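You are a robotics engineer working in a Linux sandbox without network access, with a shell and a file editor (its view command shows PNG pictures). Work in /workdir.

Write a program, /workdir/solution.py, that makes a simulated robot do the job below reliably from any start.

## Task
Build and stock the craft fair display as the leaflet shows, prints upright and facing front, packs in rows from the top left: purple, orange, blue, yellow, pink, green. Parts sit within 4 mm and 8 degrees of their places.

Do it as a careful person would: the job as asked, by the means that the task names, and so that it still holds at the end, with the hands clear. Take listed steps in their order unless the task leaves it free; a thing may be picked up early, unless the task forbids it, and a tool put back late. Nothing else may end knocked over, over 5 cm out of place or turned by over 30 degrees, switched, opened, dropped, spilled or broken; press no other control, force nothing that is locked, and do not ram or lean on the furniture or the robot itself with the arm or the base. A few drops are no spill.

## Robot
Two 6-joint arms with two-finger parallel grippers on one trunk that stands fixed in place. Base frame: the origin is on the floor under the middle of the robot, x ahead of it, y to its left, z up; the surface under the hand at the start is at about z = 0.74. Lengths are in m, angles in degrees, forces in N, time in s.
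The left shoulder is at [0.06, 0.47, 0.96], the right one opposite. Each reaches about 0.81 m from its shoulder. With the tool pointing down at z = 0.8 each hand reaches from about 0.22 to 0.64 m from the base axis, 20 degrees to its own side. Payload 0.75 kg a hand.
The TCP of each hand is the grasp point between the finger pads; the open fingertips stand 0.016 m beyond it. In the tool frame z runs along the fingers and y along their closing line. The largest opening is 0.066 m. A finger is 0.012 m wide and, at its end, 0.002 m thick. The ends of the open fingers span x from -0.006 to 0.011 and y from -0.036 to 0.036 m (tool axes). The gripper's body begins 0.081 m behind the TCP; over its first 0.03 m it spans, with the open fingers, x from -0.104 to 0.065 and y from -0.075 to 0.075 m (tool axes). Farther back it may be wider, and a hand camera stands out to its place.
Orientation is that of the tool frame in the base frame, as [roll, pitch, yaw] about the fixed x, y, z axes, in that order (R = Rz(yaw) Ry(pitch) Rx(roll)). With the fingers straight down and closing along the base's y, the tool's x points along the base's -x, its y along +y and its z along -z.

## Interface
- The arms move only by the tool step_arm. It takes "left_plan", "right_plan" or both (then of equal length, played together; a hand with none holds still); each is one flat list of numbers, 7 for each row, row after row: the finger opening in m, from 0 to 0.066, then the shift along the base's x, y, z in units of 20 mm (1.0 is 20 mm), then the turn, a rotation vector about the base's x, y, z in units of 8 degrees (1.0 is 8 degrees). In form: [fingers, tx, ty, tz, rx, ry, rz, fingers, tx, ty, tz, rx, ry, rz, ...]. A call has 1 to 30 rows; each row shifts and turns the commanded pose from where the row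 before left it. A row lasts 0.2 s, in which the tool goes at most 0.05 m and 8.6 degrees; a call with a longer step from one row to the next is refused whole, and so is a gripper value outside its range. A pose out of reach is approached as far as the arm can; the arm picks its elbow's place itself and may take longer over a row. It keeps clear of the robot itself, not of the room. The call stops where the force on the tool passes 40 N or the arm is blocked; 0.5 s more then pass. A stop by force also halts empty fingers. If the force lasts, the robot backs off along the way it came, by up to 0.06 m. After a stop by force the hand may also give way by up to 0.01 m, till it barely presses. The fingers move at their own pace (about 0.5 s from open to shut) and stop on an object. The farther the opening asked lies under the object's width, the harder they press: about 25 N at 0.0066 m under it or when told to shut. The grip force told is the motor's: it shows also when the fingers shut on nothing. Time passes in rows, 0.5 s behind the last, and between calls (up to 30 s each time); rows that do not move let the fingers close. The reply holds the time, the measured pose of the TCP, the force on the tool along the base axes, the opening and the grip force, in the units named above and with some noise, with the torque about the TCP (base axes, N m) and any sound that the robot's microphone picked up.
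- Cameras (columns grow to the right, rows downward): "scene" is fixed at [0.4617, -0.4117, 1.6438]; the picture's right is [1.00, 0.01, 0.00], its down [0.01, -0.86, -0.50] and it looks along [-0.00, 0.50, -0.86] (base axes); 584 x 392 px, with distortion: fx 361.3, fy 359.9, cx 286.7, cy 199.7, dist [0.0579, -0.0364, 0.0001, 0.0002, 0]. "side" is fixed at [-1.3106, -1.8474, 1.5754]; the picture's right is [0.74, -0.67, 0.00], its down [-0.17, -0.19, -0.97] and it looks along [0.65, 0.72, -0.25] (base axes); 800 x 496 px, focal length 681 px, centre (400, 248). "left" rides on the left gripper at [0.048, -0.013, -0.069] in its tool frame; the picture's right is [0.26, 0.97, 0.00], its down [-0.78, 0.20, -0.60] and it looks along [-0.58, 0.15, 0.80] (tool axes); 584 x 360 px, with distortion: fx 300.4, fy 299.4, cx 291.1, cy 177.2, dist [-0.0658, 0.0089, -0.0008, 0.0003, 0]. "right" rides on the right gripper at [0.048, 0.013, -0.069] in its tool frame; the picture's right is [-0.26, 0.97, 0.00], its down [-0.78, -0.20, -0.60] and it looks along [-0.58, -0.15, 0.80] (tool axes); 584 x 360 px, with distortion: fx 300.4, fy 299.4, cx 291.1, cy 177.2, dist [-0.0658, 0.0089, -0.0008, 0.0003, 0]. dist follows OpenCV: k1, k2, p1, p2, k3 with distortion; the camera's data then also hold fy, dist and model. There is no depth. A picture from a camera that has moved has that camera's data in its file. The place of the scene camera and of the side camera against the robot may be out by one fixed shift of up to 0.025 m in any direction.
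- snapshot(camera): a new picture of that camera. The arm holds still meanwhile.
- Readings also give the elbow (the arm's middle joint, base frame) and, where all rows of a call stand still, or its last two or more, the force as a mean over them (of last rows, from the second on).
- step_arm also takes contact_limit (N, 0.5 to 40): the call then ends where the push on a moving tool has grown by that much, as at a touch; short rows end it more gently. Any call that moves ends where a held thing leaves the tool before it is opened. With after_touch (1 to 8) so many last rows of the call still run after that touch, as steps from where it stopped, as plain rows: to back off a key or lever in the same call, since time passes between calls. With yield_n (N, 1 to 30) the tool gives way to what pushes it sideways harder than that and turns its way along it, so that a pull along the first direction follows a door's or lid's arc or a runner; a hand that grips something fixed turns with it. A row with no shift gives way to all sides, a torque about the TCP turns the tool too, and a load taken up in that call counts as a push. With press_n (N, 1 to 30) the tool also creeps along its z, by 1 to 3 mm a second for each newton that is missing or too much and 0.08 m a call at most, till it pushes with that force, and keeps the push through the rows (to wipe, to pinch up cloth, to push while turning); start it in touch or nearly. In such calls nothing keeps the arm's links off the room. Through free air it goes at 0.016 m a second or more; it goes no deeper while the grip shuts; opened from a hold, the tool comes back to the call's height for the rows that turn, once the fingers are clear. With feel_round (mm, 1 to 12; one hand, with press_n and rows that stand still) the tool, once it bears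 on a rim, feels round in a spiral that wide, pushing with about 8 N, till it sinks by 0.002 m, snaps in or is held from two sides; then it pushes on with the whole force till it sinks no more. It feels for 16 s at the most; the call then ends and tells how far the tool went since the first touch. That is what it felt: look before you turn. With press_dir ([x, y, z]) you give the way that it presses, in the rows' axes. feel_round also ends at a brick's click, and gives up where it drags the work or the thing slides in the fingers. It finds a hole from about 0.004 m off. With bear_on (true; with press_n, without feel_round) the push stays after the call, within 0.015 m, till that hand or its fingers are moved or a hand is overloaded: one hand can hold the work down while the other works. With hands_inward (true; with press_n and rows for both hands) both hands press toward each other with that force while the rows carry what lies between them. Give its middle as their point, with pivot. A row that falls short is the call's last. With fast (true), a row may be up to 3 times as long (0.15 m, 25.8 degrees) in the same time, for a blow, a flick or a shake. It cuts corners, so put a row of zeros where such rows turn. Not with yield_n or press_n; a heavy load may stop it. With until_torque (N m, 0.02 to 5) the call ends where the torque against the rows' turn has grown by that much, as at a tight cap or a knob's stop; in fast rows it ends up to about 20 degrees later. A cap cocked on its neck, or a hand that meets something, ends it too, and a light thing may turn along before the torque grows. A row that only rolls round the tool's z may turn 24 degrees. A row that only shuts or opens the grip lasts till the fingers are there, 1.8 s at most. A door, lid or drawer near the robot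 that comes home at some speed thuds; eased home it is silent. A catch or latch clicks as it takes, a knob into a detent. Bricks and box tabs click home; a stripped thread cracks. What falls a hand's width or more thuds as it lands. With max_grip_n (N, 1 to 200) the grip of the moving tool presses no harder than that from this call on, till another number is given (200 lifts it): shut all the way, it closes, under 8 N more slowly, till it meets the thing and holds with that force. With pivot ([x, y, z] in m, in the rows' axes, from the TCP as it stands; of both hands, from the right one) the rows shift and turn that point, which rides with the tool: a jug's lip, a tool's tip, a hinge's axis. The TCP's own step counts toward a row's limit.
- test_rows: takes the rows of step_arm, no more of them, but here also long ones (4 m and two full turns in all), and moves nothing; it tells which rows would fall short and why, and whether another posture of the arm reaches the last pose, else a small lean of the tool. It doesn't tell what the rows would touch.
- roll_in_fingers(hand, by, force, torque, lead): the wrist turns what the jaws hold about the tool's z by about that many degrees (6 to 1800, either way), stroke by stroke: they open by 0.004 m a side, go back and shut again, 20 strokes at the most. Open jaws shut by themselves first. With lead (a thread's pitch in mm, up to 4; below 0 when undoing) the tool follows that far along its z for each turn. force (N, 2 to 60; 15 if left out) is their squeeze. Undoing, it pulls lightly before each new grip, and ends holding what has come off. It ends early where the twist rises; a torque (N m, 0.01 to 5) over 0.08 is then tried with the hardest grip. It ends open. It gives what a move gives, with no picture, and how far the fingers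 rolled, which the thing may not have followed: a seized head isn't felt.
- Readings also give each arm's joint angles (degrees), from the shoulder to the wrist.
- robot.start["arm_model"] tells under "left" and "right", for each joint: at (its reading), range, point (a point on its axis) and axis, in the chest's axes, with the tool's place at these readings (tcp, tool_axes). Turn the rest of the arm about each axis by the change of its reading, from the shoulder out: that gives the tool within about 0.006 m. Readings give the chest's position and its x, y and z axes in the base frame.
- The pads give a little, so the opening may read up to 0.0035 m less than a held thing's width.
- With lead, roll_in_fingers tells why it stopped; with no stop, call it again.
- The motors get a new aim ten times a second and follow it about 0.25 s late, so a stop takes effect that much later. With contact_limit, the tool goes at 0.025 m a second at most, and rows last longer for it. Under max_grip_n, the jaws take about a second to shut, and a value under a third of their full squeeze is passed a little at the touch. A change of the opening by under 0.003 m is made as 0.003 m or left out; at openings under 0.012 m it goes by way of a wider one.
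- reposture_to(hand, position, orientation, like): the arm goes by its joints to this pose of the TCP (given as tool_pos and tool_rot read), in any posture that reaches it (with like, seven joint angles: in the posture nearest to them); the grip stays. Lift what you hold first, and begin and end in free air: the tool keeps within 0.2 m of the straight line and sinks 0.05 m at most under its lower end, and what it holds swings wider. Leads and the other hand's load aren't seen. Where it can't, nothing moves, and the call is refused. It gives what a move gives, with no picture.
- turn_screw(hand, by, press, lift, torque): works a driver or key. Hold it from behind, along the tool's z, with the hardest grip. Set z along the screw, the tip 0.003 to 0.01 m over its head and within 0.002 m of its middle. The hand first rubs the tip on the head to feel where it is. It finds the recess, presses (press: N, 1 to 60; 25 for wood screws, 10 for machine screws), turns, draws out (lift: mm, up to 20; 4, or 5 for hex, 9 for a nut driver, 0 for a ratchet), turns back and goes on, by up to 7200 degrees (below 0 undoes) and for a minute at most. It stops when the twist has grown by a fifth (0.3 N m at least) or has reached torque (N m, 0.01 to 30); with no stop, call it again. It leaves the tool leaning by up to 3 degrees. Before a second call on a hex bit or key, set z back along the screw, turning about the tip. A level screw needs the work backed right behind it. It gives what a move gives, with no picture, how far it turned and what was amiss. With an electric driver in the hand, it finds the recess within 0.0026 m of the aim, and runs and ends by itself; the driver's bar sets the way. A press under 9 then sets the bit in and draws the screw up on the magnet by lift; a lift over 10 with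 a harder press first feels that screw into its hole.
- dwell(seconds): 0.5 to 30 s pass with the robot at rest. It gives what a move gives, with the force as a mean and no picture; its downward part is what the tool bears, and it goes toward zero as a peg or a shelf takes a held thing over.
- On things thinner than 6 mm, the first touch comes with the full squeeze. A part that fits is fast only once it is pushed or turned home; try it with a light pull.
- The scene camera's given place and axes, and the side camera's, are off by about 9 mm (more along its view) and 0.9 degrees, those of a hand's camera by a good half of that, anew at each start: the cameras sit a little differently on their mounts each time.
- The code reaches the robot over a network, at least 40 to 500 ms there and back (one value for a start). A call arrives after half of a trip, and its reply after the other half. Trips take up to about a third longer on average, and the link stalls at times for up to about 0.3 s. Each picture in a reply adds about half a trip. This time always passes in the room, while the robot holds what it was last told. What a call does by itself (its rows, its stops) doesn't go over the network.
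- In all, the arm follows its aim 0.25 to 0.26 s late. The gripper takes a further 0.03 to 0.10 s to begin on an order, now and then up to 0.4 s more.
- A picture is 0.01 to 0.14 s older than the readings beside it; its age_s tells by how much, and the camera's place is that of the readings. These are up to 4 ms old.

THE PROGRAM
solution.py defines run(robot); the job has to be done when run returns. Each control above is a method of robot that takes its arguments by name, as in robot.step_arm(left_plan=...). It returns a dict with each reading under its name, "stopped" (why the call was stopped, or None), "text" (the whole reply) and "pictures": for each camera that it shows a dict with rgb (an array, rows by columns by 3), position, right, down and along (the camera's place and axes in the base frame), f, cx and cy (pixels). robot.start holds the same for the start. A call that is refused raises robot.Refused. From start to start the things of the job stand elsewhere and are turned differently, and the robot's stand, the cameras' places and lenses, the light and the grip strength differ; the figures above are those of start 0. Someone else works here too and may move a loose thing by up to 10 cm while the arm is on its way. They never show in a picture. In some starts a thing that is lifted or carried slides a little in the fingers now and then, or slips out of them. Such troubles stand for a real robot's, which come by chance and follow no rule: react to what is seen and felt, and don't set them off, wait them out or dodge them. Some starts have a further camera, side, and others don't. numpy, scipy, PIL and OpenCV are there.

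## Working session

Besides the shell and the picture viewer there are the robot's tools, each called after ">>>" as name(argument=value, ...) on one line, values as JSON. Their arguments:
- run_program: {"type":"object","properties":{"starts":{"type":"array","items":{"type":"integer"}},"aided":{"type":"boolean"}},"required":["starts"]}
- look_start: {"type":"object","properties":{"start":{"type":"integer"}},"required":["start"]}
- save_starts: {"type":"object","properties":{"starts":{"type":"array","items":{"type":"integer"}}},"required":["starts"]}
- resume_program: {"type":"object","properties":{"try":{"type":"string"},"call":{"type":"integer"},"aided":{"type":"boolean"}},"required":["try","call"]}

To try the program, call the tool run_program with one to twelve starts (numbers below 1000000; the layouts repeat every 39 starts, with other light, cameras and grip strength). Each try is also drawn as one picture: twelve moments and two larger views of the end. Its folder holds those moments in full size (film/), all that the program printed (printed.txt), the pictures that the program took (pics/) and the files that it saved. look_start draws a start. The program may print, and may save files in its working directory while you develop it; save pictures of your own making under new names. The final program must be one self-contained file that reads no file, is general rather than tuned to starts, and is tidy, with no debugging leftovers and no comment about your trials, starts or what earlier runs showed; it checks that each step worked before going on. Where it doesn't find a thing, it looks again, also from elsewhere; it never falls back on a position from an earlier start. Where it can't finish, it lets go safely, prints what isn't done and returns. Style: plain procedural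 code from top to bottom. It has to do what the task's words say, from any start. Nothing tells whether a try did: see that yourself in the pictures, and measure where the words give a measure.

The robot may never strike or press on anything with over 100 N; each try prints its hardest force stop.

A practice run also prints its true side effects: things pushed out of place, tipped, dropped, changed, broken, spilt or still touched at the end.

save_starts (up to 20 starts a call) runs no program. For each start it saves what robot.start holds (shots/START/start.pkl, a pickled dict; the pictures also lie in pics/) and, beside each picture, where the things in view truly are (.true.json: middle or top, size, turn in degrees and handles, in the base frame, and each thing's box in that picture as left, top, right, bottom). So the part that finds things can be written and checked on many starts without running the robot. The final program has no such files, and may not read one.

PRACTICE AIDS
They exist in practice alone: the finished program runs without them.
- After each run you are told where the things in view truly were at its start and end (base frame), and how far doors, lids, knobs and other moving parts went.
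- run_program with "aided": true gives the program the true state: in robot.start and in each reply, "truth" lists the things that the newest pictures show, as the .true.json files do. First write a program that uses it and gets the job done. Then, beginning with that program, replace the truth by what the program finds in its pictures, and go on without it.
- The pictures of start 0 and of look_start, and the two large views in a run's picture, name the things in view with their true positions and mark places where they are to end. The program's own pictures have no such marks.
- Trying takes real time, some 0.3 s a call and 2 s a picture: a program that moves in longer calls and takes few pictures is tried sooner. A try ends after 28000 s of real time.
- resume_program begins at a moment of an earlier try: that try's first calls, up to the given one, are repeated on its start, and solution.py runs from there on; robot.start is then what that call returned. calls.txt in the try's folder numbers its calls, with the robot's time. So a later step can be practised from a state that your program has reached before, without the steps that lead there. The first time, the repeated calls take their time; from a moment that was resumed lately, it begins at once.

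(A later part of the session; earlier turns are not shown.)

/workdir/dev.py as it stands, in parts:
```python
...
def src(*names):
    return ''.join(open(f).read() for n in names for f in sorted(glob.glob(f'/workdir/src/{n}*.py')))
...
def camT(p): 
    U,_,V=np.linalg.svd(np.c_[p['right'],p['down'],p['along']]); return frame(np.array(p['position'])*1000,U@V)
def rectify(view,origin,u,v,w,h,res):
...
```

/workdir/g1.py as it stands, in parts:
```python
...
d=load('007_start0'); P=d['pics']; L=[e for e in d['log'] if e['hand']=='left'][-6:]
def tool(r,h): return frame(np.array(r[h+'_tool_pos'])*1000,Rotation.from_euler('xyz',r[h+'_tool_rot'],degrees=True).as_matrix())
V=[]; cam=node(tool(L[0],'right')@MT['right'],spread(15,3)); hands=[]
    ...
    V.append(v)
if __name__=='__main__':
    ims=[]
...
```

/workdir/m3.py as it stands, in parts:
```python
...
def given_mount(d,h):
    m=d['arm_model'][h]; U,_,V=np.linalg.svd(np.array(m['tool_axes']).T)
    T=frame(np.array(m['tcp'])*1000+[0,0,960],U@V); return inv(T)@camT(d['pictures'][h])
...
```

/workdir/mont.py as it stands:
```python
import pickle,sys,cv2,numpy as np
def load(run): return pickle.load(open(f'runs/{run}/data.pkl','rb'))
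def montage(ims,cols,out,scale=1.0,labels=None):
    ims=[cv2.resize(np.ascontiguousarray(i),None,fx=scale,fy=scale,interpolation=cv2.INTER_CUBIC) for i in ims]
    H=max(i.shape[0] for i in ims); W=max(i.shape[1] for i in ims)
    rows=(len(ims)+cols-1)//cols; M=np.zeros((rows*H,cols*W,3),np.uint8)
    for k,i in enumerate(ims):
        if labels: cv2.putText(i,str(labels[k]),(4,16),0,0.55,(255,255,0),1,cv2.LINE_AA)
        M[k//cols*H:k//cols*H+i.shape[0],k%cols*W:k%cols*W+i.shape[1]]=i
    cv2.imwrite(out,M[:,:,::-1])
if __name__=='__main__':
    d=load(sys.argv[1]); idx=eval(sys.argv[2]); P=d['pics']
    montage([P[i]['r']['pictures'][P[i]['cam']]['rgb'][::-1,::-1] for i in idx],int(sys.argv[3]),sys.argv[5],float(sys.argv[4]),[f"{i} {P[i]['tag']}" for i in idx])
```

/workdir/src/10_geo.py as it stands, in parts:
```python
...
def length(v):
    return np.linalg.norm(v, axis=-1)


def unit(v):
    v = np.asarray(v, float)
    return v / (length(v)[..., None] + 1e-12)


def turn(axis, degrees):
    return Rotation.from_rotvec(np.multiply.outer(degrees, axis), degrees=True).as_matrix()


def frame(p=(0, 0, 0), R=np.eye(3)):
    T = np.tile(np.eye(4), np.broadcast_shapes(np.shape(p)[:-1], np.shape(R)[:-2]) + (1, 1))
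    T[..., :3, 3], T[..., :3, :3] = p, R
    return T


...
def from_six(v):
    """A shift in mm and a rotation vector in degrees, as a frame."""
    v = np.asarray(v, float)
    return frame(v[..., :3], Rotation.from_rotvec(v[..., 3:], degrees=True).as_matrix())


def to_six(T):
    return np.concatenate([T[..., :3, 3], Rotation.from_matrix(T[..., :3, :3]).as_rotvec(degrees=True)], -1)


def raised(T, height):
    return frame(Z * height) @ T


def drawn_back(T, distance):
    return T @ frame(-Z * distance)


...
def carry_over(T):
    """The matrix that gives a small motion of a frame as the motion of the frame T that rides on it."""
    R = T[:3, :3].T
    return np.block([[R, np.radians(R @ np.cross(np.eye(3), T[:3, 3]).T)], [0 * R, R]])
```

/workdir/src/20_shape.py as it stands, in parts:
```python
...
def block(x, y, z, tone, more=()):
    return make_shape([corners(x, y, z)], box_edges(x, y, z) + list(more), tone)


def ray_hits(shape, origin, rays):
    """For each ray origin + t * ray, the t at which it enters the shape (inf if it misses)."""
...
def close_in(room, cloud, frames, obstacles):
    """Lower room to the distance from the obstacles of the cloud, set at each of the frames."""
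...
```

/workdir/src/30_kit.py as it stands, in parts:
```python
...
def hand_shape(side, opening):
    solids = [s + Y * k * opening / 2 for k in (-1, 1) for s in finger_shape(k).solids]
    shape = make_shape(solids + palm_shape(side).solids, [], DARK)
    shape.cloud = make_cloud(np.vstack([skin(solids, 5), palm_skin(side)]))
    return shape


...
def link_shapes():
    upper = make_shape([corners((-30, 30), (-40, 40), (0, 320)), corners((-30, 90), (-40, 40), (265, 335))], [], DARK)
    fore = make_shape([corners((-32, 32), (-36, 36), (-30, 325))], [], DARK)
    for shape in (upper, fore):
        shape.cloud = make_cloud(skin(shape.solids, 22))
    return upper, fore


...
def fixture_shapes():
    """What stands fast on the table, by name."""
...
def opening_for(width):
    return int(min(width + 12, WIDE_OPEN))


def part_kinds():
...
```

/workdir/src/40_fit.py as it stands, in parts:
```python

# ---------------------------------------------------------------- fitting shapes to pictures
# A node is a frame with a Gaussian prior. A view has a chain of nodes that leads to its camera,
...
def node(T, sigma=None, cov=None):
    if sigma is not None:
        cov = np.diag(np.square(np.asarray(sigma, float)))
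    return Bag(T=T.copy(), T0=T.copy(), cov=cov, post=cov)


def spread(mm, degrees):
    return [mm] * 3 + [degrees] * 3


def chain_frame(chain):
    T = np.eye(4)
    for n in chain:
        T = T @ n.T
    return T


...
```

```bash
cd /workdir && cat > src/50_arm.py <<'E'

# ---------------------------------------------------------------- the arms: kinematics and their errors
# q is always as the motors read it. A Kalman filter learns from the pictures where the shoulder stands
# on the board, and how the true joints and the true tool differ from the readings.

SHOULDER, ELBOW, FOREARM, WRIST_TO_TCP = np.array([60, -470, 960]), np.array([59.5, 0, 300]), 300, 199.8
JOINTS = [(2, 0 * Z), (1, 0 * Z), (1, ELBOW), (2, FOREARM * Z), (1, 0 * Z), (2, 0 * Z)]
LOW, HIGH = np.array([-170, -95, 22, -165, 13, -168]), np.array([170, 66, 165, 165, 120, 168])
MOUNTS = {'left': [47.82, -12.71, -69.54, -31.16, -23.97, 72.44], 'right': [47.92, 12.8, -69.62, -25.68, -33.36, 100.79]}
WANDER = np.array([0.04, 0.05, 0.05, 0.12, 0.12, 0.12])
SLACK = np.array([0.12, 0.8, 0.28, 0.15, 0.28, 0.12])


def spin(axis, degrees):
    i, j, a = (axis + 1) % 3, (axis + 2) % 3, np.radians(degrees)
    T = np.tile(np.eye(4), np.shape(a) + (1, 1))
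    T[..., i, i] = T[..., j, j] = np.cos(a)
    T[..., j, i], T[..., i, j] = np.sin(a), -np.sin(a)
    return T


def links(side, q):
    """The frames of the six joints and of the tool, from the shoulder."""
    frames = [np.eye(4)]
    for j, (axis, step) in enumerate(JOINTS):
        frames.append(frames[-1] @ frame(step) @ spin(axis, q[..., j] * (side if axis == 2 else 1)))
    return frames[1:] + [frames[-1] @ frame(WRIST_TO_TCP * Z)]


def solve_joints(side, T):
    """Joints that bring the tool to T, from the shoulder; beyond its reach the arm is stretched."""
    wrist = T[..., :3, 3] - WRIST_TO_TCP * T[..., :3, 2]
    upper, crook = length(ELBOW), np.arctan2(ELBOW[0], ELBOW[2])
    bend = np.arccos(np.clip((length(wrist) ** 2 - upper ** 2 - FOREARM ** 2) / (2 * upper * FOREARM), -1, 1))
    lift = (np.arctan2(length(wrist[..., :2]), wrist[..., 2]) - crook
            - np.arctan2(FOREARM * np.sin(bend), upper + FOREARM * np.cos(bend)))
    q1, q2, q3 = np.degrees([np.arctan2(wrist[..., 1], wrist[..., 0]), lift, bend + crook])
    M = spin(1, -q2 - q3) @ spin(2, -q1) @ T
    q4, q5, q6 = np.degrees([np.arctan2(M[..., 1, 2], M[..., 0, 2]), np.arccos(np.clip(M[..., 2, 2], -1, 1)),
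                             np.arctan2(M[..., 2, 1], -M[..., 2, 0])])
    return np.stack([side * q1, q2, q3, side * q4, q5, side * q6], -1)


def leverage(side, q):
    """The lever of the hand's weight about each joint, in half metres."""
    frames = links(side, q)
    weight = put(frames[-1], -100 * Z)
    return np.stack([np.cross(F[..., :3, axis], F[..., :3, 3] - weight)[..., 2]
                     for F, (axis, _) in zip(frames, JOINTS)], -1) / 500


def joint_errors(arm, q):
    return arm.errors[0] + arm.errors[1] * leverage(arm.side, q) + arm.errors[2]


def arm_frames(arm, q):
    """Where the upper arm, the forearm and the tool truly are on the board."""
    frames = links(arm.side, q + joint_errors(arm, q))
    return arm.base @ frames[1], arm.base @ frames[2], arm.base @ frames[-1] @ arm.tip


def tool_at(arm, q):
    return arm_frames(arm, q)[2]


def joints_for(arm, T):
    q = solve_joints(arm.side, inv(arm.base) @ T @ inv(arm.tip))
    return q - joint_errors(arm, q - arm.errors[0])


def error_jacobian(arm):
    """How the tool moves with the filter's states: base, tip, joint offsets, sag and wander."""
    frames = links(arm.side, arm.q + joint_errors(arm, arm.q))
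    tool = frames[-1] @ arm.tip
    joints = np.array([carry_over(inv(F) @ tool)[:, 3 + axis] * (arm.side if axis == 2 else 1)
                       for F, (axis, _) in zip(frames, JOINTS)]).T
    return np.hstack([carry_over(tool), np.eye(6), joints, joints * leverage(arm.side, arm.q), joints])


def take_pose(arm, T):
    """Take in a reading of the tool's pose in the robot's frame."""
    q = solve_joints(arm.side, inv(arm.shoulder) @ T)
    keep = np.r_[np.ones(24), np.full(6, np.exp(-length(q - arm.q) / 40))]
    arm.errors[2] *= keep[-1]
    arm.cov = arm.cov * np.outer(keep, keep) + np.diag((1 - keep ** 2) * np.r_[np.zeros(24), WANDER ** 2])
    arm.q = q
    update_tool(arm)


def update_tool(arm):
    J = error_jacobian(arm)
    arm.node.T = arm.node.T0 = tool_at(arm, arm.q)
    arm.node.cov = arm.node.post = J @ arm.cov @ J.T + np.diag(np.square(spread(0.15, 0.04)))


def learn_errors(arm):
    """Pass what a fit has found out about the tool's pose on to the filter."""
    gain = arm.cov @ error_jacobian(arm).T @ np.linalg.inv(arm.node.cov)
    step = gain @ to_six(inv(arm.node.T0) @ arm.node.T)
    arm.cov = arm.cov - gain @ (arm.node.cov - arm.node.post) @ gain.T
    arm.base, arm.tip = arm.base @ from_six(step[:6]), arm.tip @ from_six(step[6:12])
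    arm.errors += step[12:].reshape(3, 6)
    update_tool(arm)


def read_tool(reply, name):
    R = Rotation.from_euler('xyz', reply[name + '_tool_rot'], degrees=True).as_matrix()
    return frame(np.array(reply[name + '_tool_pos']) * 1000, R)


def nearest_turn(columns):
    U, _, V = np.linalg.svd(np.column_stack(columns))
    return U @ V


def read_camera(picture):
    return frame(np.array(picture['position']) * 1000, nearest_turn([picture[k] for k in ('right', 'down', 'along')]))


def make_arm(start, name, side):
    shoulder, model = frame(SHOULDER * [1, side, 1]), start['arm_model'][name]
    tool = frame(np.array(model['tcp']) * 1000 + SHOULDER[2] * Z, nearest_turn(model['tool_axes']))
    q = solve_joints(side, inv(shoulder) @ tool)
    sigma = np.r_[18, 18, 5, 0.1, 0.1, 1.5, spread(0.5, 0.15), 1.5, 1, 1, 3, 2.5, 3, 0, 0.3, 0.3, 1, 1, 0, WANDER]
    return Bag(name=name, side=side, shoulder=shoulder, base=shoulder, tip=np.eye(4), errors=np.zeros((3, 6)),
               cov=np.diag(sigma ** 2), node=node(tool), q=q, plan=[q], rows=[], aim=tool, bias=np.zeros(6),
               heading=np.zeros(6), opening=WIDE_OPEN, width=start[name + '_width'] * 1000, part=None,
               stated_mount=inv(tool) @ read_camera(start['pictures'][name]),
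               mount=node(from_six(MOUNTS[name]), [3.5, 3.5, 7, 0.4, 0.4, 0.4]))


# ---------------------------------------------------------------- moving
# Rows are queued for each arm and then played together. A joint stays short of its aim by a slack that
# depends on the way it last went, and by a bias that is learned from each stop in free air.

def add_rows(arm, path):
    for k, q in enumerate(path):
        ahead = path[min(k + 2, len(path) - 1)] - arm.plan[-1]
        arm.heading = np.where(np.abs(ahead) > 0.02 + 0.12 * SLACK, np.sign(ahead), arm.heading)
        aim = arm.shoulder @ links(arm.side, q + arm.bias + SLACK * arm.heading)[-1]
        shift, swing = aim[:3, 3] - arm.aim[:3, 3], to_six(aim @ inv(arm.aim))[3:]
        n = int(max(length(shift) / 49, length(swing) / 8.5)) + 1
        arm.rows += [[arm.opening / 1000, *(shift / 20 / n), *(swing / 8 / n)]] * n
        arm.plan += [q] * n
        arm.aim = aim


def pause(arm, rows):
    arm.rows += [[arm.opening / 1000, 0, 0, 0, 0, 0, 0]] * rows
    arm.plan += arm.plan[-1:] * rows


def set_opening(arm, opening, rows=0):
    arm.opening = opening
    pause(arm, rows)


def glide(arm, T, step=12):
    """Queue a straight move of the tool, in rows of about step mm."""
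    start = tool_at(arm, arm.plan[-1])
    move = to_six(inv(start) @ T)
    n = int(max(length(move[:3]) / step, length(move[3:]) / 4)) + 1
    path = joints_for(arm, start @ from_six(np.outer(np.arange(1, n + 1) / n, move)))
    add_rows(arm, np.clip(path, LOW - [4, 4, 5, 5, 8, 5], HIGH + [4, 3, 5, 5, 4, 5]))


def play(world, touching=()):
    """Run the queued rows. The arms in touching may bear on something. Gives the reason of a stop, or None."""
    moving = [arm for arm in world.arms if arm.rows]
    count, stopped = max([len(arm.rows) + 1 for arm in moving], default=0), None
    for arm in moving:
        pause(arm, count - len(arm.rows))
    for first in range(0, count, 30):
        reply = world.robot.step_arm(**{arm.name + '_plan': [float(v) for row in arm.rows[first:first + 30] for v in row]
                                        for arm in moving})
        for arm in world.arms:
            take_pose(arm, read_tool(reply, arm.name))
            arm.width = reply[arm.name + '_width'] * 1000
        stopped = reply['stopped']
        if stopped:
            break
    for arm in world.arms:
        if arm.rows and stopped:
            arm.aim, arm.heading = read_tool(reply, arm.name), np.zeros(6)
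        elif arm.rows and all(arm is not other for other in touching):
            arm.bias = np.clip(arm.bias + arm.plan[-1] - arm.q, -6, 6)
        arm.plan, arm.rows = [arm.q], []
    return stopped


def line_up(world, arm, T, points, axes, allowed, tries=4):
    """Correct the tool till the points that ride on it are, along the axes, within allowed of where T has them."""
    for k in range(tries + 1):
        miss = (np.abs((put(arm.node.T, points) - put(T, points)) @ axes) / allowed).max()
        if miss < 1 + 0.25 * k or k == tries:
            return miss
        glide(arm, T, 6)
        play(world)

E
cat > src/70_plan.py <<'E'

# ---------------------------------------------------------------- planning: room, routes and views

MARGIN, BACK, HOVER = 24, 38, 18
PARKED = np.array([12, -15, 100, 0, 85, 0.0])


def pose_of(part):
    return chain_frame(part.chain)


def in_hand(arm):
    return chain_frame(arm.part.chain[1:])


def other_arm(world, arm):
    return world.arms[arm is world.arms[0]]


def finger_gap(arm):
    return int(round(arm.grip_width if arm.part else arm.opening))


def standing(world, but=None):
    """Everything that stands on the table, as obstacles."""
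    parts = [p for p in world.parts if p is not but and p.state in ('stored', 'loose', 'placed')]
    return [(shape, np.eye(4)) for shape in [*world.fixtures.values(), world.backdrop]] + \
        [(p.kind.bulk, pose_of(p)) for p in parts]


def arm_bodies(arm, q, opening=None):
    """The shapes of an arm and of what it holds, with their clouds and their frames at q."""
    upper, fore, tool = arm_frames(arm, q)
    shapes = [hand_shape(arm.side, finger_gap(arm) if opening is None else opening), *link_shapes()]
    bodies = [(shape, shape.cloud, F) for shape, F in zip(shapes, (tool, upper, fore))]
    if arm.part:
        bodies.append((arm.part.kind.bulk, arm.part.kind.cloud, tool @ in_hand(arm)))
    return bodies


def swept_by(arm, postures):
    return [(shape, F) for shape, _, frames in arm_bodies(arm, np.array(postures)) for F in frames]


def room_for(arm, q, obstacles, most=MARGIN, opening=None):
    room = np.full(len(q), float(most))
    for _, cloud, frames in arm_bodies(arm, q, opening):
        close_in(room, cloud, frames, obstacles)
    return room


def posture_cost(q):
    """The price of a nearly stretched elbow or a nearly straight wrist; inf beyond the joints' limits."""
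    cost = (np.maximum(48 - q[..., 2], 0) / 14) ** 2 + (np.maximum(32 - q[..., 4], 0) / 10) ** 2
    return np.where(((q > LOW) & (q < HIGH)).all(-1), cost, np.inf)


def room_cost(room):
    return np.where(room > 2.5, (12 / np.maximum(room, 1)) ** 2, np.inf)


def swing_cost(q, r):
    return np.abs((q - r) * [2, 2, 1.5, 1, 1, 1]).max(-1) / 100


def joint_line(arm, a, b):
    """Postures from a to b, with the rows that it takes to get to each."""
    path = np.linspace(a, b, int(np.abs((b - a) * [7, 7, 5, 2, 2, 1]).max() / 9) + 2)
    tool = tool_at(arm, path)
    far, angle = gap(tool[:-1], tool[1:])
    rows = np.maximum.reduce([far / 40, angle / 7.6, np.abs(np.diff(path, axis=0)).max(1) / 9])
    return path, np.r_[0, np.cumsum(rows + 1e-6)]


def escapes(arm, q):
    """Postures next to q that lead away from the table."""
    tool = tool_at(arm, q)
    moved = joints_for(arm, np.array([raised(tool, 45), raised(tool, 100), raised(drawn_back(tool, 50), 15)]))
    options = np.vstack([moved, q - np.outer([7, 14, 24], np.eye(6)[1])])
    return [q] + list(options[np.isfinite(posture_cost(options)) & (np.abs(options - q).max(1) < 50)])


def find_route(arm, goal, obstacles):
    """The quickest route found that keeps its distance, with the most that it falls short of that distance."""
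    start, rng = arm.plan[-1], np.random.default_rng(0)
    ends = np.array([start, goal])
    end_tools, end_room = tool_at(arm, ends), room_for(arm, ends, obstacles)
    checked = {}

    def shortfall(a, b):
        key = (*a, *b)
        if key not in checked:
            path = joint_line(arm, a, b)[0]
            far, angle = zip(*(gap(T, tool_at(arm, path)) for T in end_tools))
            wanted = (end_room[:, None] - 1.5 + 0.2 * (np.array(far) + np.array(angle))).min(0)
            checked[key] = (np.minimum(wanted, MARGIN) - room_for(arm, path, obstacles)).max()
        return checked[key]

    def duration(route):
        return swing_cost(np.array(route[:-1]), np.array(route[1:])).sum()

    pairs = list(itertools.product(escapes(arm, start), escapes(arm, goal)))
    detours = np.clip((start + goal) / 2 + rng.normal([-8, -20, 10, 0, 0, 0], [15, 15, 15, 20, 20, 20], (12, 6)), LOW, HIGH)
    plain = sorted(([start, a, b, goal] for a, b in pairs), key=duration)
    roundabout = sorted(([start, a, c, b, goal] for a, b in pairs for c in detours), key=duration)
    best = None, np.inf
    for route in plain + roundabout:
        short = -np.inf
        for k in np.argsort([np.abs(b - a).max() for a, b in zip(route, route[1:])]):
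            if short < best[1]:
                short = max(short, shortfall(route[k], route[k + 1]))
        if short < best[1]:
            best = route, short
        if best[1] <= 0 or len(checked) > (160 if best[1] > 4 else 70):
            break
    return best


def follow(arm, route):
    """Queue a route, slower at its ends."""
    lines = [joint_line(arm, a, b) for a, b in zip(route, route[1:])]
    path = np.vstack([line[0] for line in lines])
    rows = np.concatenate([line[1] + before for line, before in zip(lines, np.cumsum([0] + [r[-1] for _, r in lines]))])
    pace = np.ones(int(np.ceil(rows[-1] + 1.3)))
    pace[0], pace[-1] = 0.5, 0.3
    at = np.cumsum(pace) / pace.sum() * rows[-1]
    add_rows(arm, np.array([np.interp(at, rows, joint) for joint in path.T]).T)


def travel(world, arm, goal, then=()):
    """Queue a safe move to the posture goal, with the other arm clear of it and of the postures in then."""
    other, table = other_arm(world, arm), standing(world)
    if len(then) and room_for(arm, np.array([goal, *then]), swept_by(other, other.plan[-1:])).min() < MARGIN:
        travel(world, other, PARKED)
    route, short = find_route(arm, goal, table + swept_by(other, other.plan[len(arm.plan) - 1:-1:2] + other.plan[-1:]))
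    if short > 0 and len(other.rows) > len(arm.rows):
        pause(arm, len(other.rows) - len(arm.rows))
        route, short = find_route(arm, goal, table + swept_by(other, other.plan[-1:]))
    if short > 8 and goal is not PARKED and not other.part and np.abs(other.plan[-1] - PARKED).max() > 5:
        travel(world, other, PARKED)
        return travel(world, arm, goal)
    if short > MARGIN - 6:
        raise Setback(f'no free way for the {arm.name} arm')
    pause(other, max(len(arm.rows) - len(other.rows), 0) * bool(other.rows))
    follow(arm, route)


def hidden(eye, points, obstacles):
    blocked = np.zeros(len(points), bool)
    for shape, T in obstacles:
        local = inv(T)
        blocked |= ray_hits(shape, put(local, eye), (points - eye) @ local[:3, :3].T) < 1
    return blocked


def find_view(world, arm, points, near, far, others, apart_from=None, slope=(15, 80)):
    """A posture from which the arm's camera sees the points, clear of the table's things and of the others.
    With apart_from, it looks across that direction. Gives None if there is no such posture."""
    rng, count = np.random.default_rng(world.effort), 5000
    down, heading, distance = np.radians(rng.uniform(*slope, count)), rng.uniform(-2.2, 2.2, count), rng.uniform(near, far, count)
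    sight = np.c_[np.cos(down) * np.cos(heading), np.cos(down) * np.sin(heading), -np.sin(down)]
    right = unit(np.cross(sight, rng.normal(size=(count, 3))))
    cameras = frame(points.mean(0) - sight * distance[:, None], np.stack([right, np.cross(sight, right), sight], -1))
    cameras = cameras @ frame(R=turn(X, 7))
    q = joints_for(arm, cameras @ inv(arm.mount.T))
    seen = put(inv(cameras), points)
    framed = (np.abs(seen[..., 0]) < 0.9 * seen[..., 2]) & (np.abs(seen[..., 1]) < 0.55 * seen[..., 2])
    cost = 0.5 * posture_cost(q) + 1.2 * swing_cost(q, arm.plan[-1]) + distance / 100
    if apart_from is not None:
        cost += 4 * (sight @ apart_from) ** 4
    chosen = np.argsort(cost + 4 * (1 - framed.mean(1)))[:250]
    chosen = chosen[np.isfinite(cost[chosen])]
    obstacles = standing(world) + others
    chosen = chosen[room_for(arm, q[chosen], obstacles, MARGIN + 6, WIDE_OPEN) >= MARGIN + 6][:40]
    for k in chosen:
        own = [(hand_shape(arm.side, WIDE_OPEN), cameras[k] @ inv(arm.mount.T))]
        eye = put(cameras[k], 12 * Z)
        cost[k] += 0.7 / ((framed[k] & ~hidden(eye, points, obstacles + own)).mean() + 0.02) ** 1.5
    return q[chosen[cost[chosen].argmin()]] if len(chosen) else None


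# ---------------------------------------------------------------- planning: grips and handovers

HANDOVER_COST = 7


def some_grips(grips, rows):
    return Bag(T=grips.T[rows], width=grips.width[rows], cost=grips.cost[rows])


def held_grip(arm):
    return Bag(T=inv(in_hand(arm))[None], width=np.array([arm.grip_width]), cost=np.zeros(1))


def grip_costs(kind, grips):
    """The price of a grip by itself: far from the part's middle, its weight has a long lever."""
    return grips.cost + (length(put(grips.T, PAD) - kind.shape.centre) / 60) ** 2


def station_costs(arm, kind, grips, pose, lift, obstacles):
    """The price of taking or leaving the part at pose with each grip, and the posture there."""
    T = pose @ grips.T
    stops = np.stack([T, drawn_back(T, 12), drawn_back(T, 25), drawn_back(T, BACK), raised(T, lift / 2), raised(T, lift)])
    q = joints_for(arm, stops[[0, 3, 5]])
    lever = (np.cross(put(pose, kind.shape.centre) - put(T, PAD), Z) * T[:, :3, 1]).sum(1)
    looking_up = np.maximum((T @ arm.mount.T)[:, 2, 2] + 0.5, 0)
    cost = posture_cost(q).max(0) + (lever / 30) ** 2 + 3 * looking_up + swing_cost(q[0], PARKED) / 2
    cost[np.abs(q - q[0]).max((0, 2)) > 40] = np.inf
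    for width in np.unique(grips.width):
        rows = np.flatnonzero(np.isfinite(cost) & (grips.width == width))
        room = np.full(len(rows), 14.0)
        for k, stop in enumerate(stops[:, rows]):
            close_in(room, hand_shape(arm.side, opening_for(width) if k < 4 else int(width)).cloud, stop, obstacles)
        close_in(room, link_shapes()[1].cloud, arm_frames(arm, q[0, rows])[1], obstacles)
        cost[rows] += room_cost(room)
    return cost, q[0]


def hands_room(giver, given, taken):
    """The room between the two hands for each pair of grips, as one comes in and the other leaves."""
    room = np.full(len(given.T), 16.0)
    for a, b in set(zip(given.width, taken.width)):
        rows = np.flatnonzero((given.width == a) & (taken.width == b))
        part = room[rows]
        for leave, come in [(0, 0), (0, 19), (19, 0), (0, BACK), (BACK, 0)]:
            frames = inv(drawn_back(given.T[rows], leave)) @ drawn_back(taken.T[rows], come)
            close_in(part, hand_shape(-giver.side, opening_for(b)).cloud, frames,
                     [(hand_shape(giver.side, opening_for(a)), np.eye(4))])
        room[rows] = part
    return room


def best_pairs(giver, given, before, taken, after, limit, count=4):
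    """The cheapest pairs of grips that fit on the part together, as (price, giver's grip, taker's grip)."""
    i, j = np.flatnonzero(before < limit), np.flatnonzero(after < limit)
    i, j = np.repeat(i, len(j)), np.tile(j, len(i))
    spine = np.array([(3, 0, 10), (0, 0, -10), (0, 0, -30), (0, 0, -50), (0, 0, -85), (0, 60, -85), (0, -60, -85),
                      (50, 0, -80), (-85, 0, -115), (0, 0, -140)])
    girth = np.array([8, 13, 20, 26, 22, 18, 18, 10, 20, 38])
    order = np.argsort(before[i] + after[j], kind='stable')
    pairs = []
    for first in range(0, min(len(order), 60000), 1500):
        a, b = i[order[first:first + 1500]], j[order[first:first + 1500]]
        if before[a[0]] + after[b[0]] + 1 > limit:
            break
        apart = length(put(given.T[a], spine)[:, :, None] - put(taken.T[b], spine)[:, None]) - girth - girth[:, None]
        likely = apart.min((1, 2)) > np.where(np.maximum(given.width[a], taken.width[b]) > 30, -8, 4)
        a, b = a[likely], b[likely]
        price = before[a] + after[b] + 1.5 * room_cost(hands_room(giver, some_grips(given, a), some_grips(taken, b)))
        pairs = sorted(pairs + [p for p in zip(price, a, b) if p[0] < limit])[:count]
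        if len(pairs) == count:
            limit = pairs[-1][0]
    return pairs


def find_meeting(world, giver, given, taken, near, onward, part):
    """Where in the air the part can change hands: its pose, or None. near and onward are the two arms'
    postures before and after; given and taken are single grips."""
    taker, rng, count = other_arm(world, giver), np.random.default_rng(world.effort), 3000
    between = (giver.base[:3, 3] + taker.base[:3, 3]) / 2
    middles = np.c_[rng.uniform(-150, -30, count), between[1] + rng.uniform(-110, 110, count), rng.uniform(150, 290, count)]
    swings = rng.normal(size=(count, 3)) * rng.uniform(10, 80, (count, 1))
    R = Rotation.from_rotvec(swings, degrees=True).as_matrix() @ (tool_at(giver, near) @ inv(given.T[0]))[:3, :3]
    poses = frame(middles, R) @ frame(-part.kind.shape.centre)
    stops = [joints_for(arm, np.stack([poses @ g.T, drawn_back(poses @ g.T, BACK + 15)])) for arm, g in ((giver, given), (taker, taken))]
    cost = 2 * (swing_cost(stops[0][0], near) + swing_cost(stops[1][0], onward)) + swing_cost(stops[1][0], taker.q)
    for q in stops:
        cost += 2 * posture_cost(q - [0, 0, 12, 0, 8, 0]).max(0) + np.where(np.abs(q[1] - q[0]).max(1) < 30, 0, np.inf)
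    chosen = np.argsort(cost)[:150]
    chosen = chosen[np.isfinite(cost[chosen])]
    room, table = np.full(len(chosen), MARGIN + 6.0), standing(world, part)
    close_in(room, part.kind.cloud, poses[chosen], table)
    for arm, q, grip in zip((giver, taker), stops, (given, taken)):
        for k in (0, 1):
            close_in(room, hand_shape(arm.side, opening_for(grip.width[0])).cloud, tool_at(arm, q[k, chosen]), table)
    for k in chosen[room >= MARGIN + 6][:20]:
        bodies = [arm_bodies(arm, q[:, k], 20)[:3] for arm, q in zip((giver, taker), stops)]
        spare = np.full(2, float(MARGIN))
        for mine, theirs in (bodies, bodies[::-1]):
            for _, cloud, frames in mine:
                close_in(spare, cloud, frames, [(shape, F[0]) for shape, _, F in theirs[1:]])
        if spare.min() >= MARGIN:
            return poses[k]
    return None


def ends_for(world, part, goal, lift, obstacles):
    """For each arm, the price of leaving the part at its goal with each grip, the way round and the posture."""
    ends = {}
    for arm in world.arms:
        found = [station_costs(arm, part.kind, part.kind.grips, goal @ spin(2, t), lift, obstacles) for t in part.kind.turns]
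        cost, q = (np.array(column) for column in zip(*found))
        way, rows = cost.argmin(0), np.arange(cost.shape[1])
        ends[arm.name] = Bag(cost=cost[way, rows] + grip_costs(part.kind, part.kind.grips), q=q[way, rows])
    return ends


def plan_from(world, part, arm, grips, before, postures, ends, limit, twice=False):
    """The cheapest way on from one of the grips by a handover, or by two, as a plan; None if there is none."""
    taker, all_grips = other_arm(world, arm), part.kind.grips
    after, onward = ends[taker.name].cost, ends[taker.name].q
    if twice:
        between, after = grip_costs(part.kind, all_grips), np.full(len(after), np.inf)
        firsts = best_pairs(arm, grips, before, all_grips, between, limit, 300)
        usable = np.where(np.isin(np.arange(len(after)), [b for _, _, b in firsts]), between, np.inf)
        for price, a, _ in reversed(best_pairs(taker, all_grips, usable, all_grips, ends[arm.name].cost, limit, 12)):
            after[a] = price + HANDOVER_COST
        onward = np.tile(PARKED, (len(after), 1))
    for price, a, b in best_pairs(arm, grips, before, all_grips, after, limit - HANDOVER_COST, 8):
        given, taken = some_grips(grips, [a]), some_grips(all_grips, [b])
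        pose = find_meeting(world, arm, given, taken, postures[a], onward[b], part)
        if pose is not None:
            return Bag(cost=price + HANDOVER_COST, part=part, arm=arm, grip=given, taken=taken, meeting=pose)
    return None


def lift_for(part):
    return (part.kind.depth if part.state == 'placed' else 12 * (part.state == 'stored')) + HOVER + 6


def plan_pick(world, parts, ends, limit=90):
    """The cheapest of the parts to bring to the goal, with the arm and the grip to take it by."""
    best, starts = None, []
    for part, arm in itertools.product(parts, world.arms):
        grips = part.kind.grips
        cost, q = station_costs(arm, part.kind, grips, pose_of(part), lift_for(part), standing(world, part))
        starts.append((part, arm, cost + grip_costs(part.kind, grips), q))
        total = cost + ends[arm.name].cost + swing_cost(q, ends[arm.name].q)
        if total.min() < limit:
            limit = total.min()
            best = Bag(cost=limit, part=part, arm=arm, grip=some_grips(grips, [total.argmin()]), taken=None)
    for twice in (False, True):
        for part, arm, cost, q in sorted(starts, key=lambda s: s[2].min()):
            if cost.min() + HANDOVER_COST * (1 + 3 * twice) < limit:
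                plan = plan_from(world, part, arm, part.kind.grips, cost, q, ends, limit, twice)
                if plan:
                    best, limit = plan, plan.cost
    return best

E
cat > p1.py <<'E'
exec(open('dev.py').read()); exec(src('10','20','30','40','50','70'))
class Setback(Exception): pass
LAY=pickle.load(open('lay.pkl','rb')); K=part_kinds(); st=pickle.load(open('shots/0/start.pkl','rb'))
def mkpart(kind,T,state,name): return Bag(kind=K[kind],chain=[node(T)],state=state,name=name)
def world_for(s):
    L=LAY[s]; w=Bag(fixtures=fixture_shapes(),backdrop=block((245,300),(-600,600),(0,400),LIGHT),effort=0,arms=[make_arm(st,'left',-1),make_arm(st,'right',1)])
    for a in w.arms: a.base=frame(-L['base'])@a.shoulder; a.mount.T=from_six(MOUNTS[a.name])
    P=[mkpart('side',frame(p),'stored','side') for p in RACKS]
    for x,y,z,yaw,t in L['shelves']: P.append(mkpart('shelf',frame((x,y,z),turn(Z,yaw+90)@turn(Y,t*(1 if abs(yaw+90)<90 else -1)))@frame(-11*Z),'loose','shelf'))
    P.append(mkpart('sign',frame(SIGN_HOLDER),'stored','sign'))
    P+=[mkpart('pack',frame(PACK_HOLDERS[i]),'stored','pack%d'%k) for k,i in enumerate((0,3,5,2,4,1))]
    x,y,z,yaw,t=L['spray'][0]; P.append(mkpart('spray',frame((x,y,z),turn(Z,yaw) if not t else turn(Z,-10)@turn(Y,90)@turn(Z,90))@frame((-7.5,0,-51)),'loose','spray'))
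    P.append(mkpart('tag',frame(TAG_HOLDER),'stored','tag')); w.parts=P; return w
JOBS=[('side',frame((0,y,3))) for y in SIDE_SLOTS]+[('shelf',frame((x,0,z-5))) for x,z in STEPS]+[('sign',frame(SIGN_SLOT))]
JOBS+=[('pack%d'%k,frame((STEPS[2-k//2][0],40-80*(k%2),STEPS[2-k//2][1]+5))) for k in range(6)]+[('spray',frame(POCKET,turn(Z,-90))),('tag',frame(TAG_SLOT))]
def gs(g): T=g.T[0]; return 'w%d p%s a%s c%s'%(g.width[0],put(T,PAD).round().astype(int),T[:3,2].round(1),T[:3,0].round(1))
if __name__=='__main__':
  for s in eval(sys.argv[1]):
    w=world_for(s); out=[]; t0=time.time()
    for name,goal in JOBS:
        parts=[p for p in w.parts if p.name==name and p.state!='placed']; t=time.time()
        ends=ends_for(w,parts[0],goal,parts[0].kind.depth+HOVER,standing(w,parts[0] if len(parts)==1 else None)); t1=time.time()
        pl=plan_pick(w,parts,ends)
        if len(sys.argv)>2: print(name,'ends',[round(e.cost.min(),1) for e in ends.values()],'t %.1f %.1f'%(t1-t,time.time()-t1),pl and (round(pl.cost,1),pl.arm.name,gs(pl.grip),pl.taken and (gs(pl.taken),pl.meeting[:3,3].round())))
        out.append('%s%d%s'%(pl.arm.name[0],pl.cost,'h'*bool(pl.taken)) if pl else 'XXX')
        p=pl.part if pl else parts[0]; p.chain=[node(goal)]; p.state='placed'
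    print(s,LAY[s]['base'][:2].astype(int),*out,'t',round(time.time()-t0),flush=True)
E
export OMP_NUM_THREADS=1; python p1.py '[0,15]' v
```

```text
side ends [np.float64(1.4), np.float64(inf)] t 0.1 0.2 (np.float64(13.5), 'right', 'w6 p[-26   0  42] a[ 0.9  0.  -0.5] c[0.5 0.  0.9]', ('w6 p[10  0 66] a[ 0.  0. -1.] c[-1.  0. -0.]', array([-10., -43., 197.])))
side ends [np.float64(1.6), np.float64(1.7)] t 0.0 0.0 (np.float64(5.1), 'right', 'w6 p[10  0 66] a[ 0.7  0.  -0.7] c[0.7 0.  0.7]', None)
shelf ends [np.float64(1.3), np.float64(5.2)] t 0.2 0.2 (np.float64(4.6), 'left', 'w20 p[ 0  0 15] a[ 0. -0. -1.] c[ 0.  1. -0.]', None)
shelf ends [np.float64(2.0), np.float64(22.0)] t 0.1 0.1 (np.float64(6.0), 'left', 'w20 p[ 0  0 15] a[ 0. -0. -1.] c[ 0. -1.  0.]', None)
shelf ends [np.float64(2.0), np.float64(24.6)] t 0.1 0.2 (np.float64(34.6), 'left', 'w20 p[ 0 75 15] a[ 0. -0. -1.] c[ 0. -1.  0.]', ('w20 p[  0 -25  11] a[0. 0. 1.] c[ 0. -1.  0.]', array([-133., -127.,  275.])))
sign ends [np.float64(1.3), np.float64(6.4)] t 0.1 0.0 (np.float64(3.4), 'left', 'w4 p[ 0  0 40] a[ 0.  -0.7 -0.7] c[ 0.  -0.7  0.7]', None)
pack0 ends [np.float64(3.3), np.float64(inf)] t 0.1 0.3 (np.float64(13.5), 'right', 'w4 p[ 0  0 53] a[ 0.   0.3 -1. ] c[ 0.  -1.  -0.3]', ('w60 p[ 0  0 30] a[ 1.   0.  -0.3] c[0.3 0.  1. ]', array([-78., -72., 145.])))
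pack1 ends [np.float64(3.9), np.float64(inf)] t 0.1 0.3 (np.float64(13.3), 'right', 'w4 p[ 0 10 53] a[ 0.   0.3 -1. ] c[0.  1.  0.3]', ('w60 p[ 0  0 54] a[1. 0. 0.] c[-0.  0.  1.]', array([ -41., -170.,  153.])))
pack2 ends [np.float64(2.4), np.float64(inf)] t 0.1 0.1 (np.float64(11.7), 'right', 'w4 p[  0 -10  42] a[ 0.   0.3 -1. ] c[0.  1.  0.3]', ('w4 p[ 0 21 53] a[ 0.  -0.9 -0.5] c[ 0.  -0.5  0.9]', array([ -64., -114.,  152.])))
pack3 ends [np.float64(3.8), np.float64(2.5)] t 0.1 0.1 (np.float64(4.9), 'right', 'w4 p[  0 -21  53] a[ 0.   0.9 -0.5] c[0.  0.5 0.9]', None)
pack4 ends [np.float64(2.3), np.float64(inf)] t 0.1 0.1 (np.float64(11.8), 'right', 'w4 p[  0 -10  42] a[ 0.   0.5 -0.9] c[0.  0.9 0.5]', ('w4 p[ 0 21 53] a[ 0.  -0.9 -0.5] c[ 0.  -0.5  0.9]', array([ -53., -165.,  167.])))
pack5 ends [np.float64(3.9), np.float64(2.5)] t 0.1 0.1 (np.float64(5.1), 'right', 'w4 p[  0 -21  53] a[ 0.   0.9 -0.5] c[0.  0.5 0.9]', None)
spray ends [np.float64(3.9), np.float64(1.3)] t 0.1 0.0 (np.float64(5.8), 'left', 'w21 p[ 0  0 93] a[ 0.5 -0.  -0.9] c[ 0.9 -0.   0.5]', None)
tag ends [np.float64(1.2), np.float64(inf)] t 0.2 0.1 (np.float64(2.6), 'left', 'w3 p[ 0  0 40] a[ 0.  -0.5 -0.9] c[ 0.  -0.9  0.5]', None)
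0 [495 106] r13h r5 l4 l5 l34h l3 r13h r13h r11h r4 r11h r5 l5 l2 t 3
side ends [np.float64(1.5), np.float64(inf)] t 0.0 0.2 (np.float64(16.5), 'right', 'w6 p[10  0 66] a[ 0.  0. -1.] c[-1.  0. -0.]', ('w6 p[-26   0  42] a[ 0.9  0.  -0.5] c[-0.5  0.  -0.9]', array([-60.,  19.,  98.])))
side ends [np.float64(inf), np.float64(1.6)] t 0.0 0.0 (np.float64(4.3), 'right', 'w6 p[10  0 66] a[ 0.5  0.  -0.9] c[0.9 0.  0.5]', None)
shelf ends [np.float64(1.5), np.float64(5.2)] t 0.1 0.2 (np.float64(5.5), 'left', 'w20 p[ 0  0 15] a[ 0.  -0.3 -1. ] c[ 0.  -1.   0.3]', None)
shelf ends [np.float64(2.7), np.float64(23.3)] t 0.1 0.1 (np.float64(7.3), 'left', 'w20 p[ 0 12 15] a[ 0.  -0.3 -1. ] c[ 0.  -1.   0.3]', None)
shelf ends [np.float64(17.8), np.float64(27.4)] t 0.1 0.1 (np.float64(29.0), 'left', 'w20 p[ 0  0 15] a[ 0.  -0.5 -0.9] c[ 0.  -0.9  0.5]', None)
sign ends [np.float64(3.5), np.float64(14.1)] t 0.0 0.0 (np.float64(16.4), 'left', 'w4 p[ 0 62 40] a[ 0.  -0.7 -0.7] c[ 0.  -0.7  0.7]', None)
pack0 ends [np.float64(3.5), np.float64(inf)] t 0.0 0.3 (np.float64(12.9), 'right', 'w4 p[ 0 10 53] a[ 0.   0.3 -1. ] c[ 0.  -1.  -0.3]', ('w60 p[ 0  0 54] a[1. 0. 0.] c[-0.  0.  1.]', array([-95., -90., 160.])))
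pack1 ends [np.float64(4.0), np.float64(4.1)] t 0.0 0.1 (np.float64(11.0), 'right', 'w60 p[ 0  0 46] a[ 0.9  0.  -0.5] c[0.5 0.  0.9]', None)
pack2 ends [np.float64(2.4), np.float64(inf)] t 0.1 0.1 (np.float64(11.9), 'right', 'w4 p[  0 -10  42] a[ 0.   0.3 -1. ] c[0.  1.  0.3]', ('w4 p[ 0 21 53] a[ 0.  -0.9 -0.5] c[ 0.  -0.5  0.9]', array([-90., -36., 137.])))
pack3 ends [np.float64(3.9), np.float64(2.6)] t 0.1 0.1 (np.float64(5.0), 'right', 'w4 p[  0 -21  53] a[ 0.   0.9 -0.5] c[0.  0.5 0.9]', None)
pack4 ends [np.float64(2.4), np.float64(inf)] t 0.1 0.2 (np.float64(11.9), 'right', 'w4 p[  0 -10  42] a[ 0.   0.5 -0.9] c[0.  0.9 0.5]', ('w4 p[ 0 21 53] a[ 0.  -0.9 -0.5] c[ 0.  -0.5  0.9]', array([-86., -68., 160.])))
pack5 ends [np.float64(4.0), np.float64(2.5)] t 0.1 0.1 (np.float64(5.1), 'right', 'w4 p[  0 -21  53] a[ 0.   0.9 -0.5] c[0.  0.5 0.9]', None)
spray ends [np.float64(4.0), np.float64(1.4)] t 0.0 0.0 (np.float64(2.8), 'right', 'w34 p[ 0  0 50] a[-0.7  0.  -0.7] c[-0.7  0.   0.7]', None)
tag ends [np.float64(1.3), np.float64(inf)] t 0.1 0.1 (np.float64(2.8), 'left', 'w3 p[ 0  0 40] a[ 0.  -0.5 -0.9] c[ 0.  -0.9  0.5]', None)
15 [545  56] r16h r4 l5 l7 l29 l16 r12h r10 r11h r5 r11h r5 r2 l2 t 3
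```

```bash
cd /workdir && export OMP_NUM_THREADS=1; python p1.py 'range(0,39,2)' > o1.txt & cd /workdir; OMP_NUM_THREADS=1 python p1.py 'range(1,39,2)' > o2.txt; wait; sort -n o1.txt o2.txt
```

```text
0 [495 106] r13h r5 l4 l5 l34h l3 r13h r13h r11h r4 r11h r5 l5 l2 t 3
1 [495  56] r15h r3 l4 l6 l7 l3 r13h r10 r11h r4 r11h r5 r3 l2 t 3
2 [495  56] r13h r3 l4 l6 l7 l3 r17h r13 r11h r4 r11h r5 r5 l2 t 3
3 [495  56] r13h r3 l4 l6 l7 l3 r12h r10 r11h r4 r11h r5 r2 l2 t 3
4 [495  56] r15h r3 l5 l28 l36 l3 r12h r10 r11h r4 r11h r5 r3 l2 t 2
5 [495  56] r13h r3 l4 l6 l9 l3 r12h r13h r11h r4 r11h r5 r3 l2 t 3
6 [445 156] l5 r7 l4 l6 l28h l3 r12h r13h r11h r4 r11h r5 r15h l2 t 3
7 [495 106] r13h r5 l4 l7 l38 l3 r12h r13h r11h r4 r11h r5 r3 l2 t 3
8 [495  56] r13h r3 l4 l6 l7 l3 r12h r13h r11h r4 r11h r5 r3 l2 t 3
9 [495  56] r13h r3 l4 l6 l44h l3 r12h r10 r11h r4 r11h r5 r3 l2 t 3
10 [495 106] r13h r5 l4 l5 l6 l3 r12h r17h r11h r4 r11h r5 r3 l2 t 3
11 [495  56] r15h r3 l5 l6 l25 l3 r12h r10 r11h r4 r11h r5 r2 l2 t 3
12 [495  56] r13h r3 l4 l6 l38 l3 r12h r13h r11h r4 r11h r5 r3 l2 t 3
13 [495  56] r13h r3 l5 l8 l6 l3 r12h r10 r11h r4 r11h r5 r3 l2 t 3
14 [495  56] r13h r3 l4 l6 l7 l3 r12h r13h r11h r4 r11h r5 r3 l2 t 3
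15 [545  56] r16h r4 l5 l7 l29 l16 r12h r10 r11h r5 r11h r5 r2 l2 t 3
16 [495  56] r13h r3 l4 l6 l7 l3 r15h r10 r11h r4 r11h r5 r4 l2 t 3
17 [545  56] r16h r4 l5 l7 l36 l16 r12h r10 r11h r5 r12h r5 r6 l2 t 3
18 [495  56] r13h r3 l4 l6 l7 l3 r12h r13h r11h r4 r11h r5 r3 l2 t 3
19 [495 106] r13h r5 l4 l5 l6 l3 r12h r17h r11h r4 r11h r5 r3 l2 t 3
20 [495  56] r13h r3 l4 l6 l7 l3 r12h r10 r11h r4 r11h r5 r7 l2 t 3
21 [545  56] r16h r4 l5 l7 l29 l16 r12h r10 r11h r5 r11h r5 XXX l2 t 2
22 [495  56] r13h r3 l4 l6 l7 l3 r12h r10 r11h r4 r11h r5 r3 l2 t 3
23 [495  56] r13h r3 l4 l6 XXX l3 r13h r10 r11h r4 r11h r6 r3 l2 t 3
24 [495  56] r15h r3 l5 l7 l24h l3 r12h r10 r11h r4 r11h r5 r3 l2 t 3
25 [445  56] r13h r3 l4 l5 l6 l3 r13h r13h r11h r5 r11h r5 r3 l2 t 3
26 [545  56] r16h r4 l5 l25 l28 l16 r12h r10 r11h r5 r11h r5 r3 l2 t 3
27 [495  56] r13h r3 l5 l7 XXX l3 r13h r10 r11h r4 r11h r5 r3 l2 t 3
28 [445 106] r14h r4 l4 l5 l5 l3 r12h r10 r11h r4 r11h r5 r3 l2 t 3
29 [495 106] r15h r5 l4 l5 l12 l3 r12h r13h r11h r4 r11h r5 r3 l2 t 3
30 [495  56] r13h r3 l4 l6 l9 l3 r12h r10 r11h r4 r11h r5 r3 l2 t 3
31 [495  56] r15h r3 l4 l6 l7 l3 r12h r10 r11h r4 r11h r6 r3 l2 t 3
32 [545  56] r16h r4 l5 l7 l29 l16 r18h r10 r11h r5 r11h r5 r7 l2 t 3
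33 [445 106] r13h r3 l4 l5 l7 l3 r12h r10 r11h r4 r11h r5 XXX l2 t 3
34 [545  56] r16h r3 l5 l7 l29 l16 r13h r10 r11h r5 r11h r5 r2 l2 t 3
35 [495  56] r13h r3 l4 l6 l7 l3 r16h r10 r11h r4 r11h r5 r5 l2 t 3
36 [495  56] r13h r3 l4 l6 l7 l3 r12h r10 r11h r4 r13h r5 r3 l2 t 3
37 [495  56] r13h r3 l4 l6 l7 l3 r12h r13 r11h r4 r11h r5 r5 l2 t 3
38 [495  56] r15h r3 l5 l9 XXX l3 r12h r10 r11h r4 r11h r5 r3 l2 t 2
```

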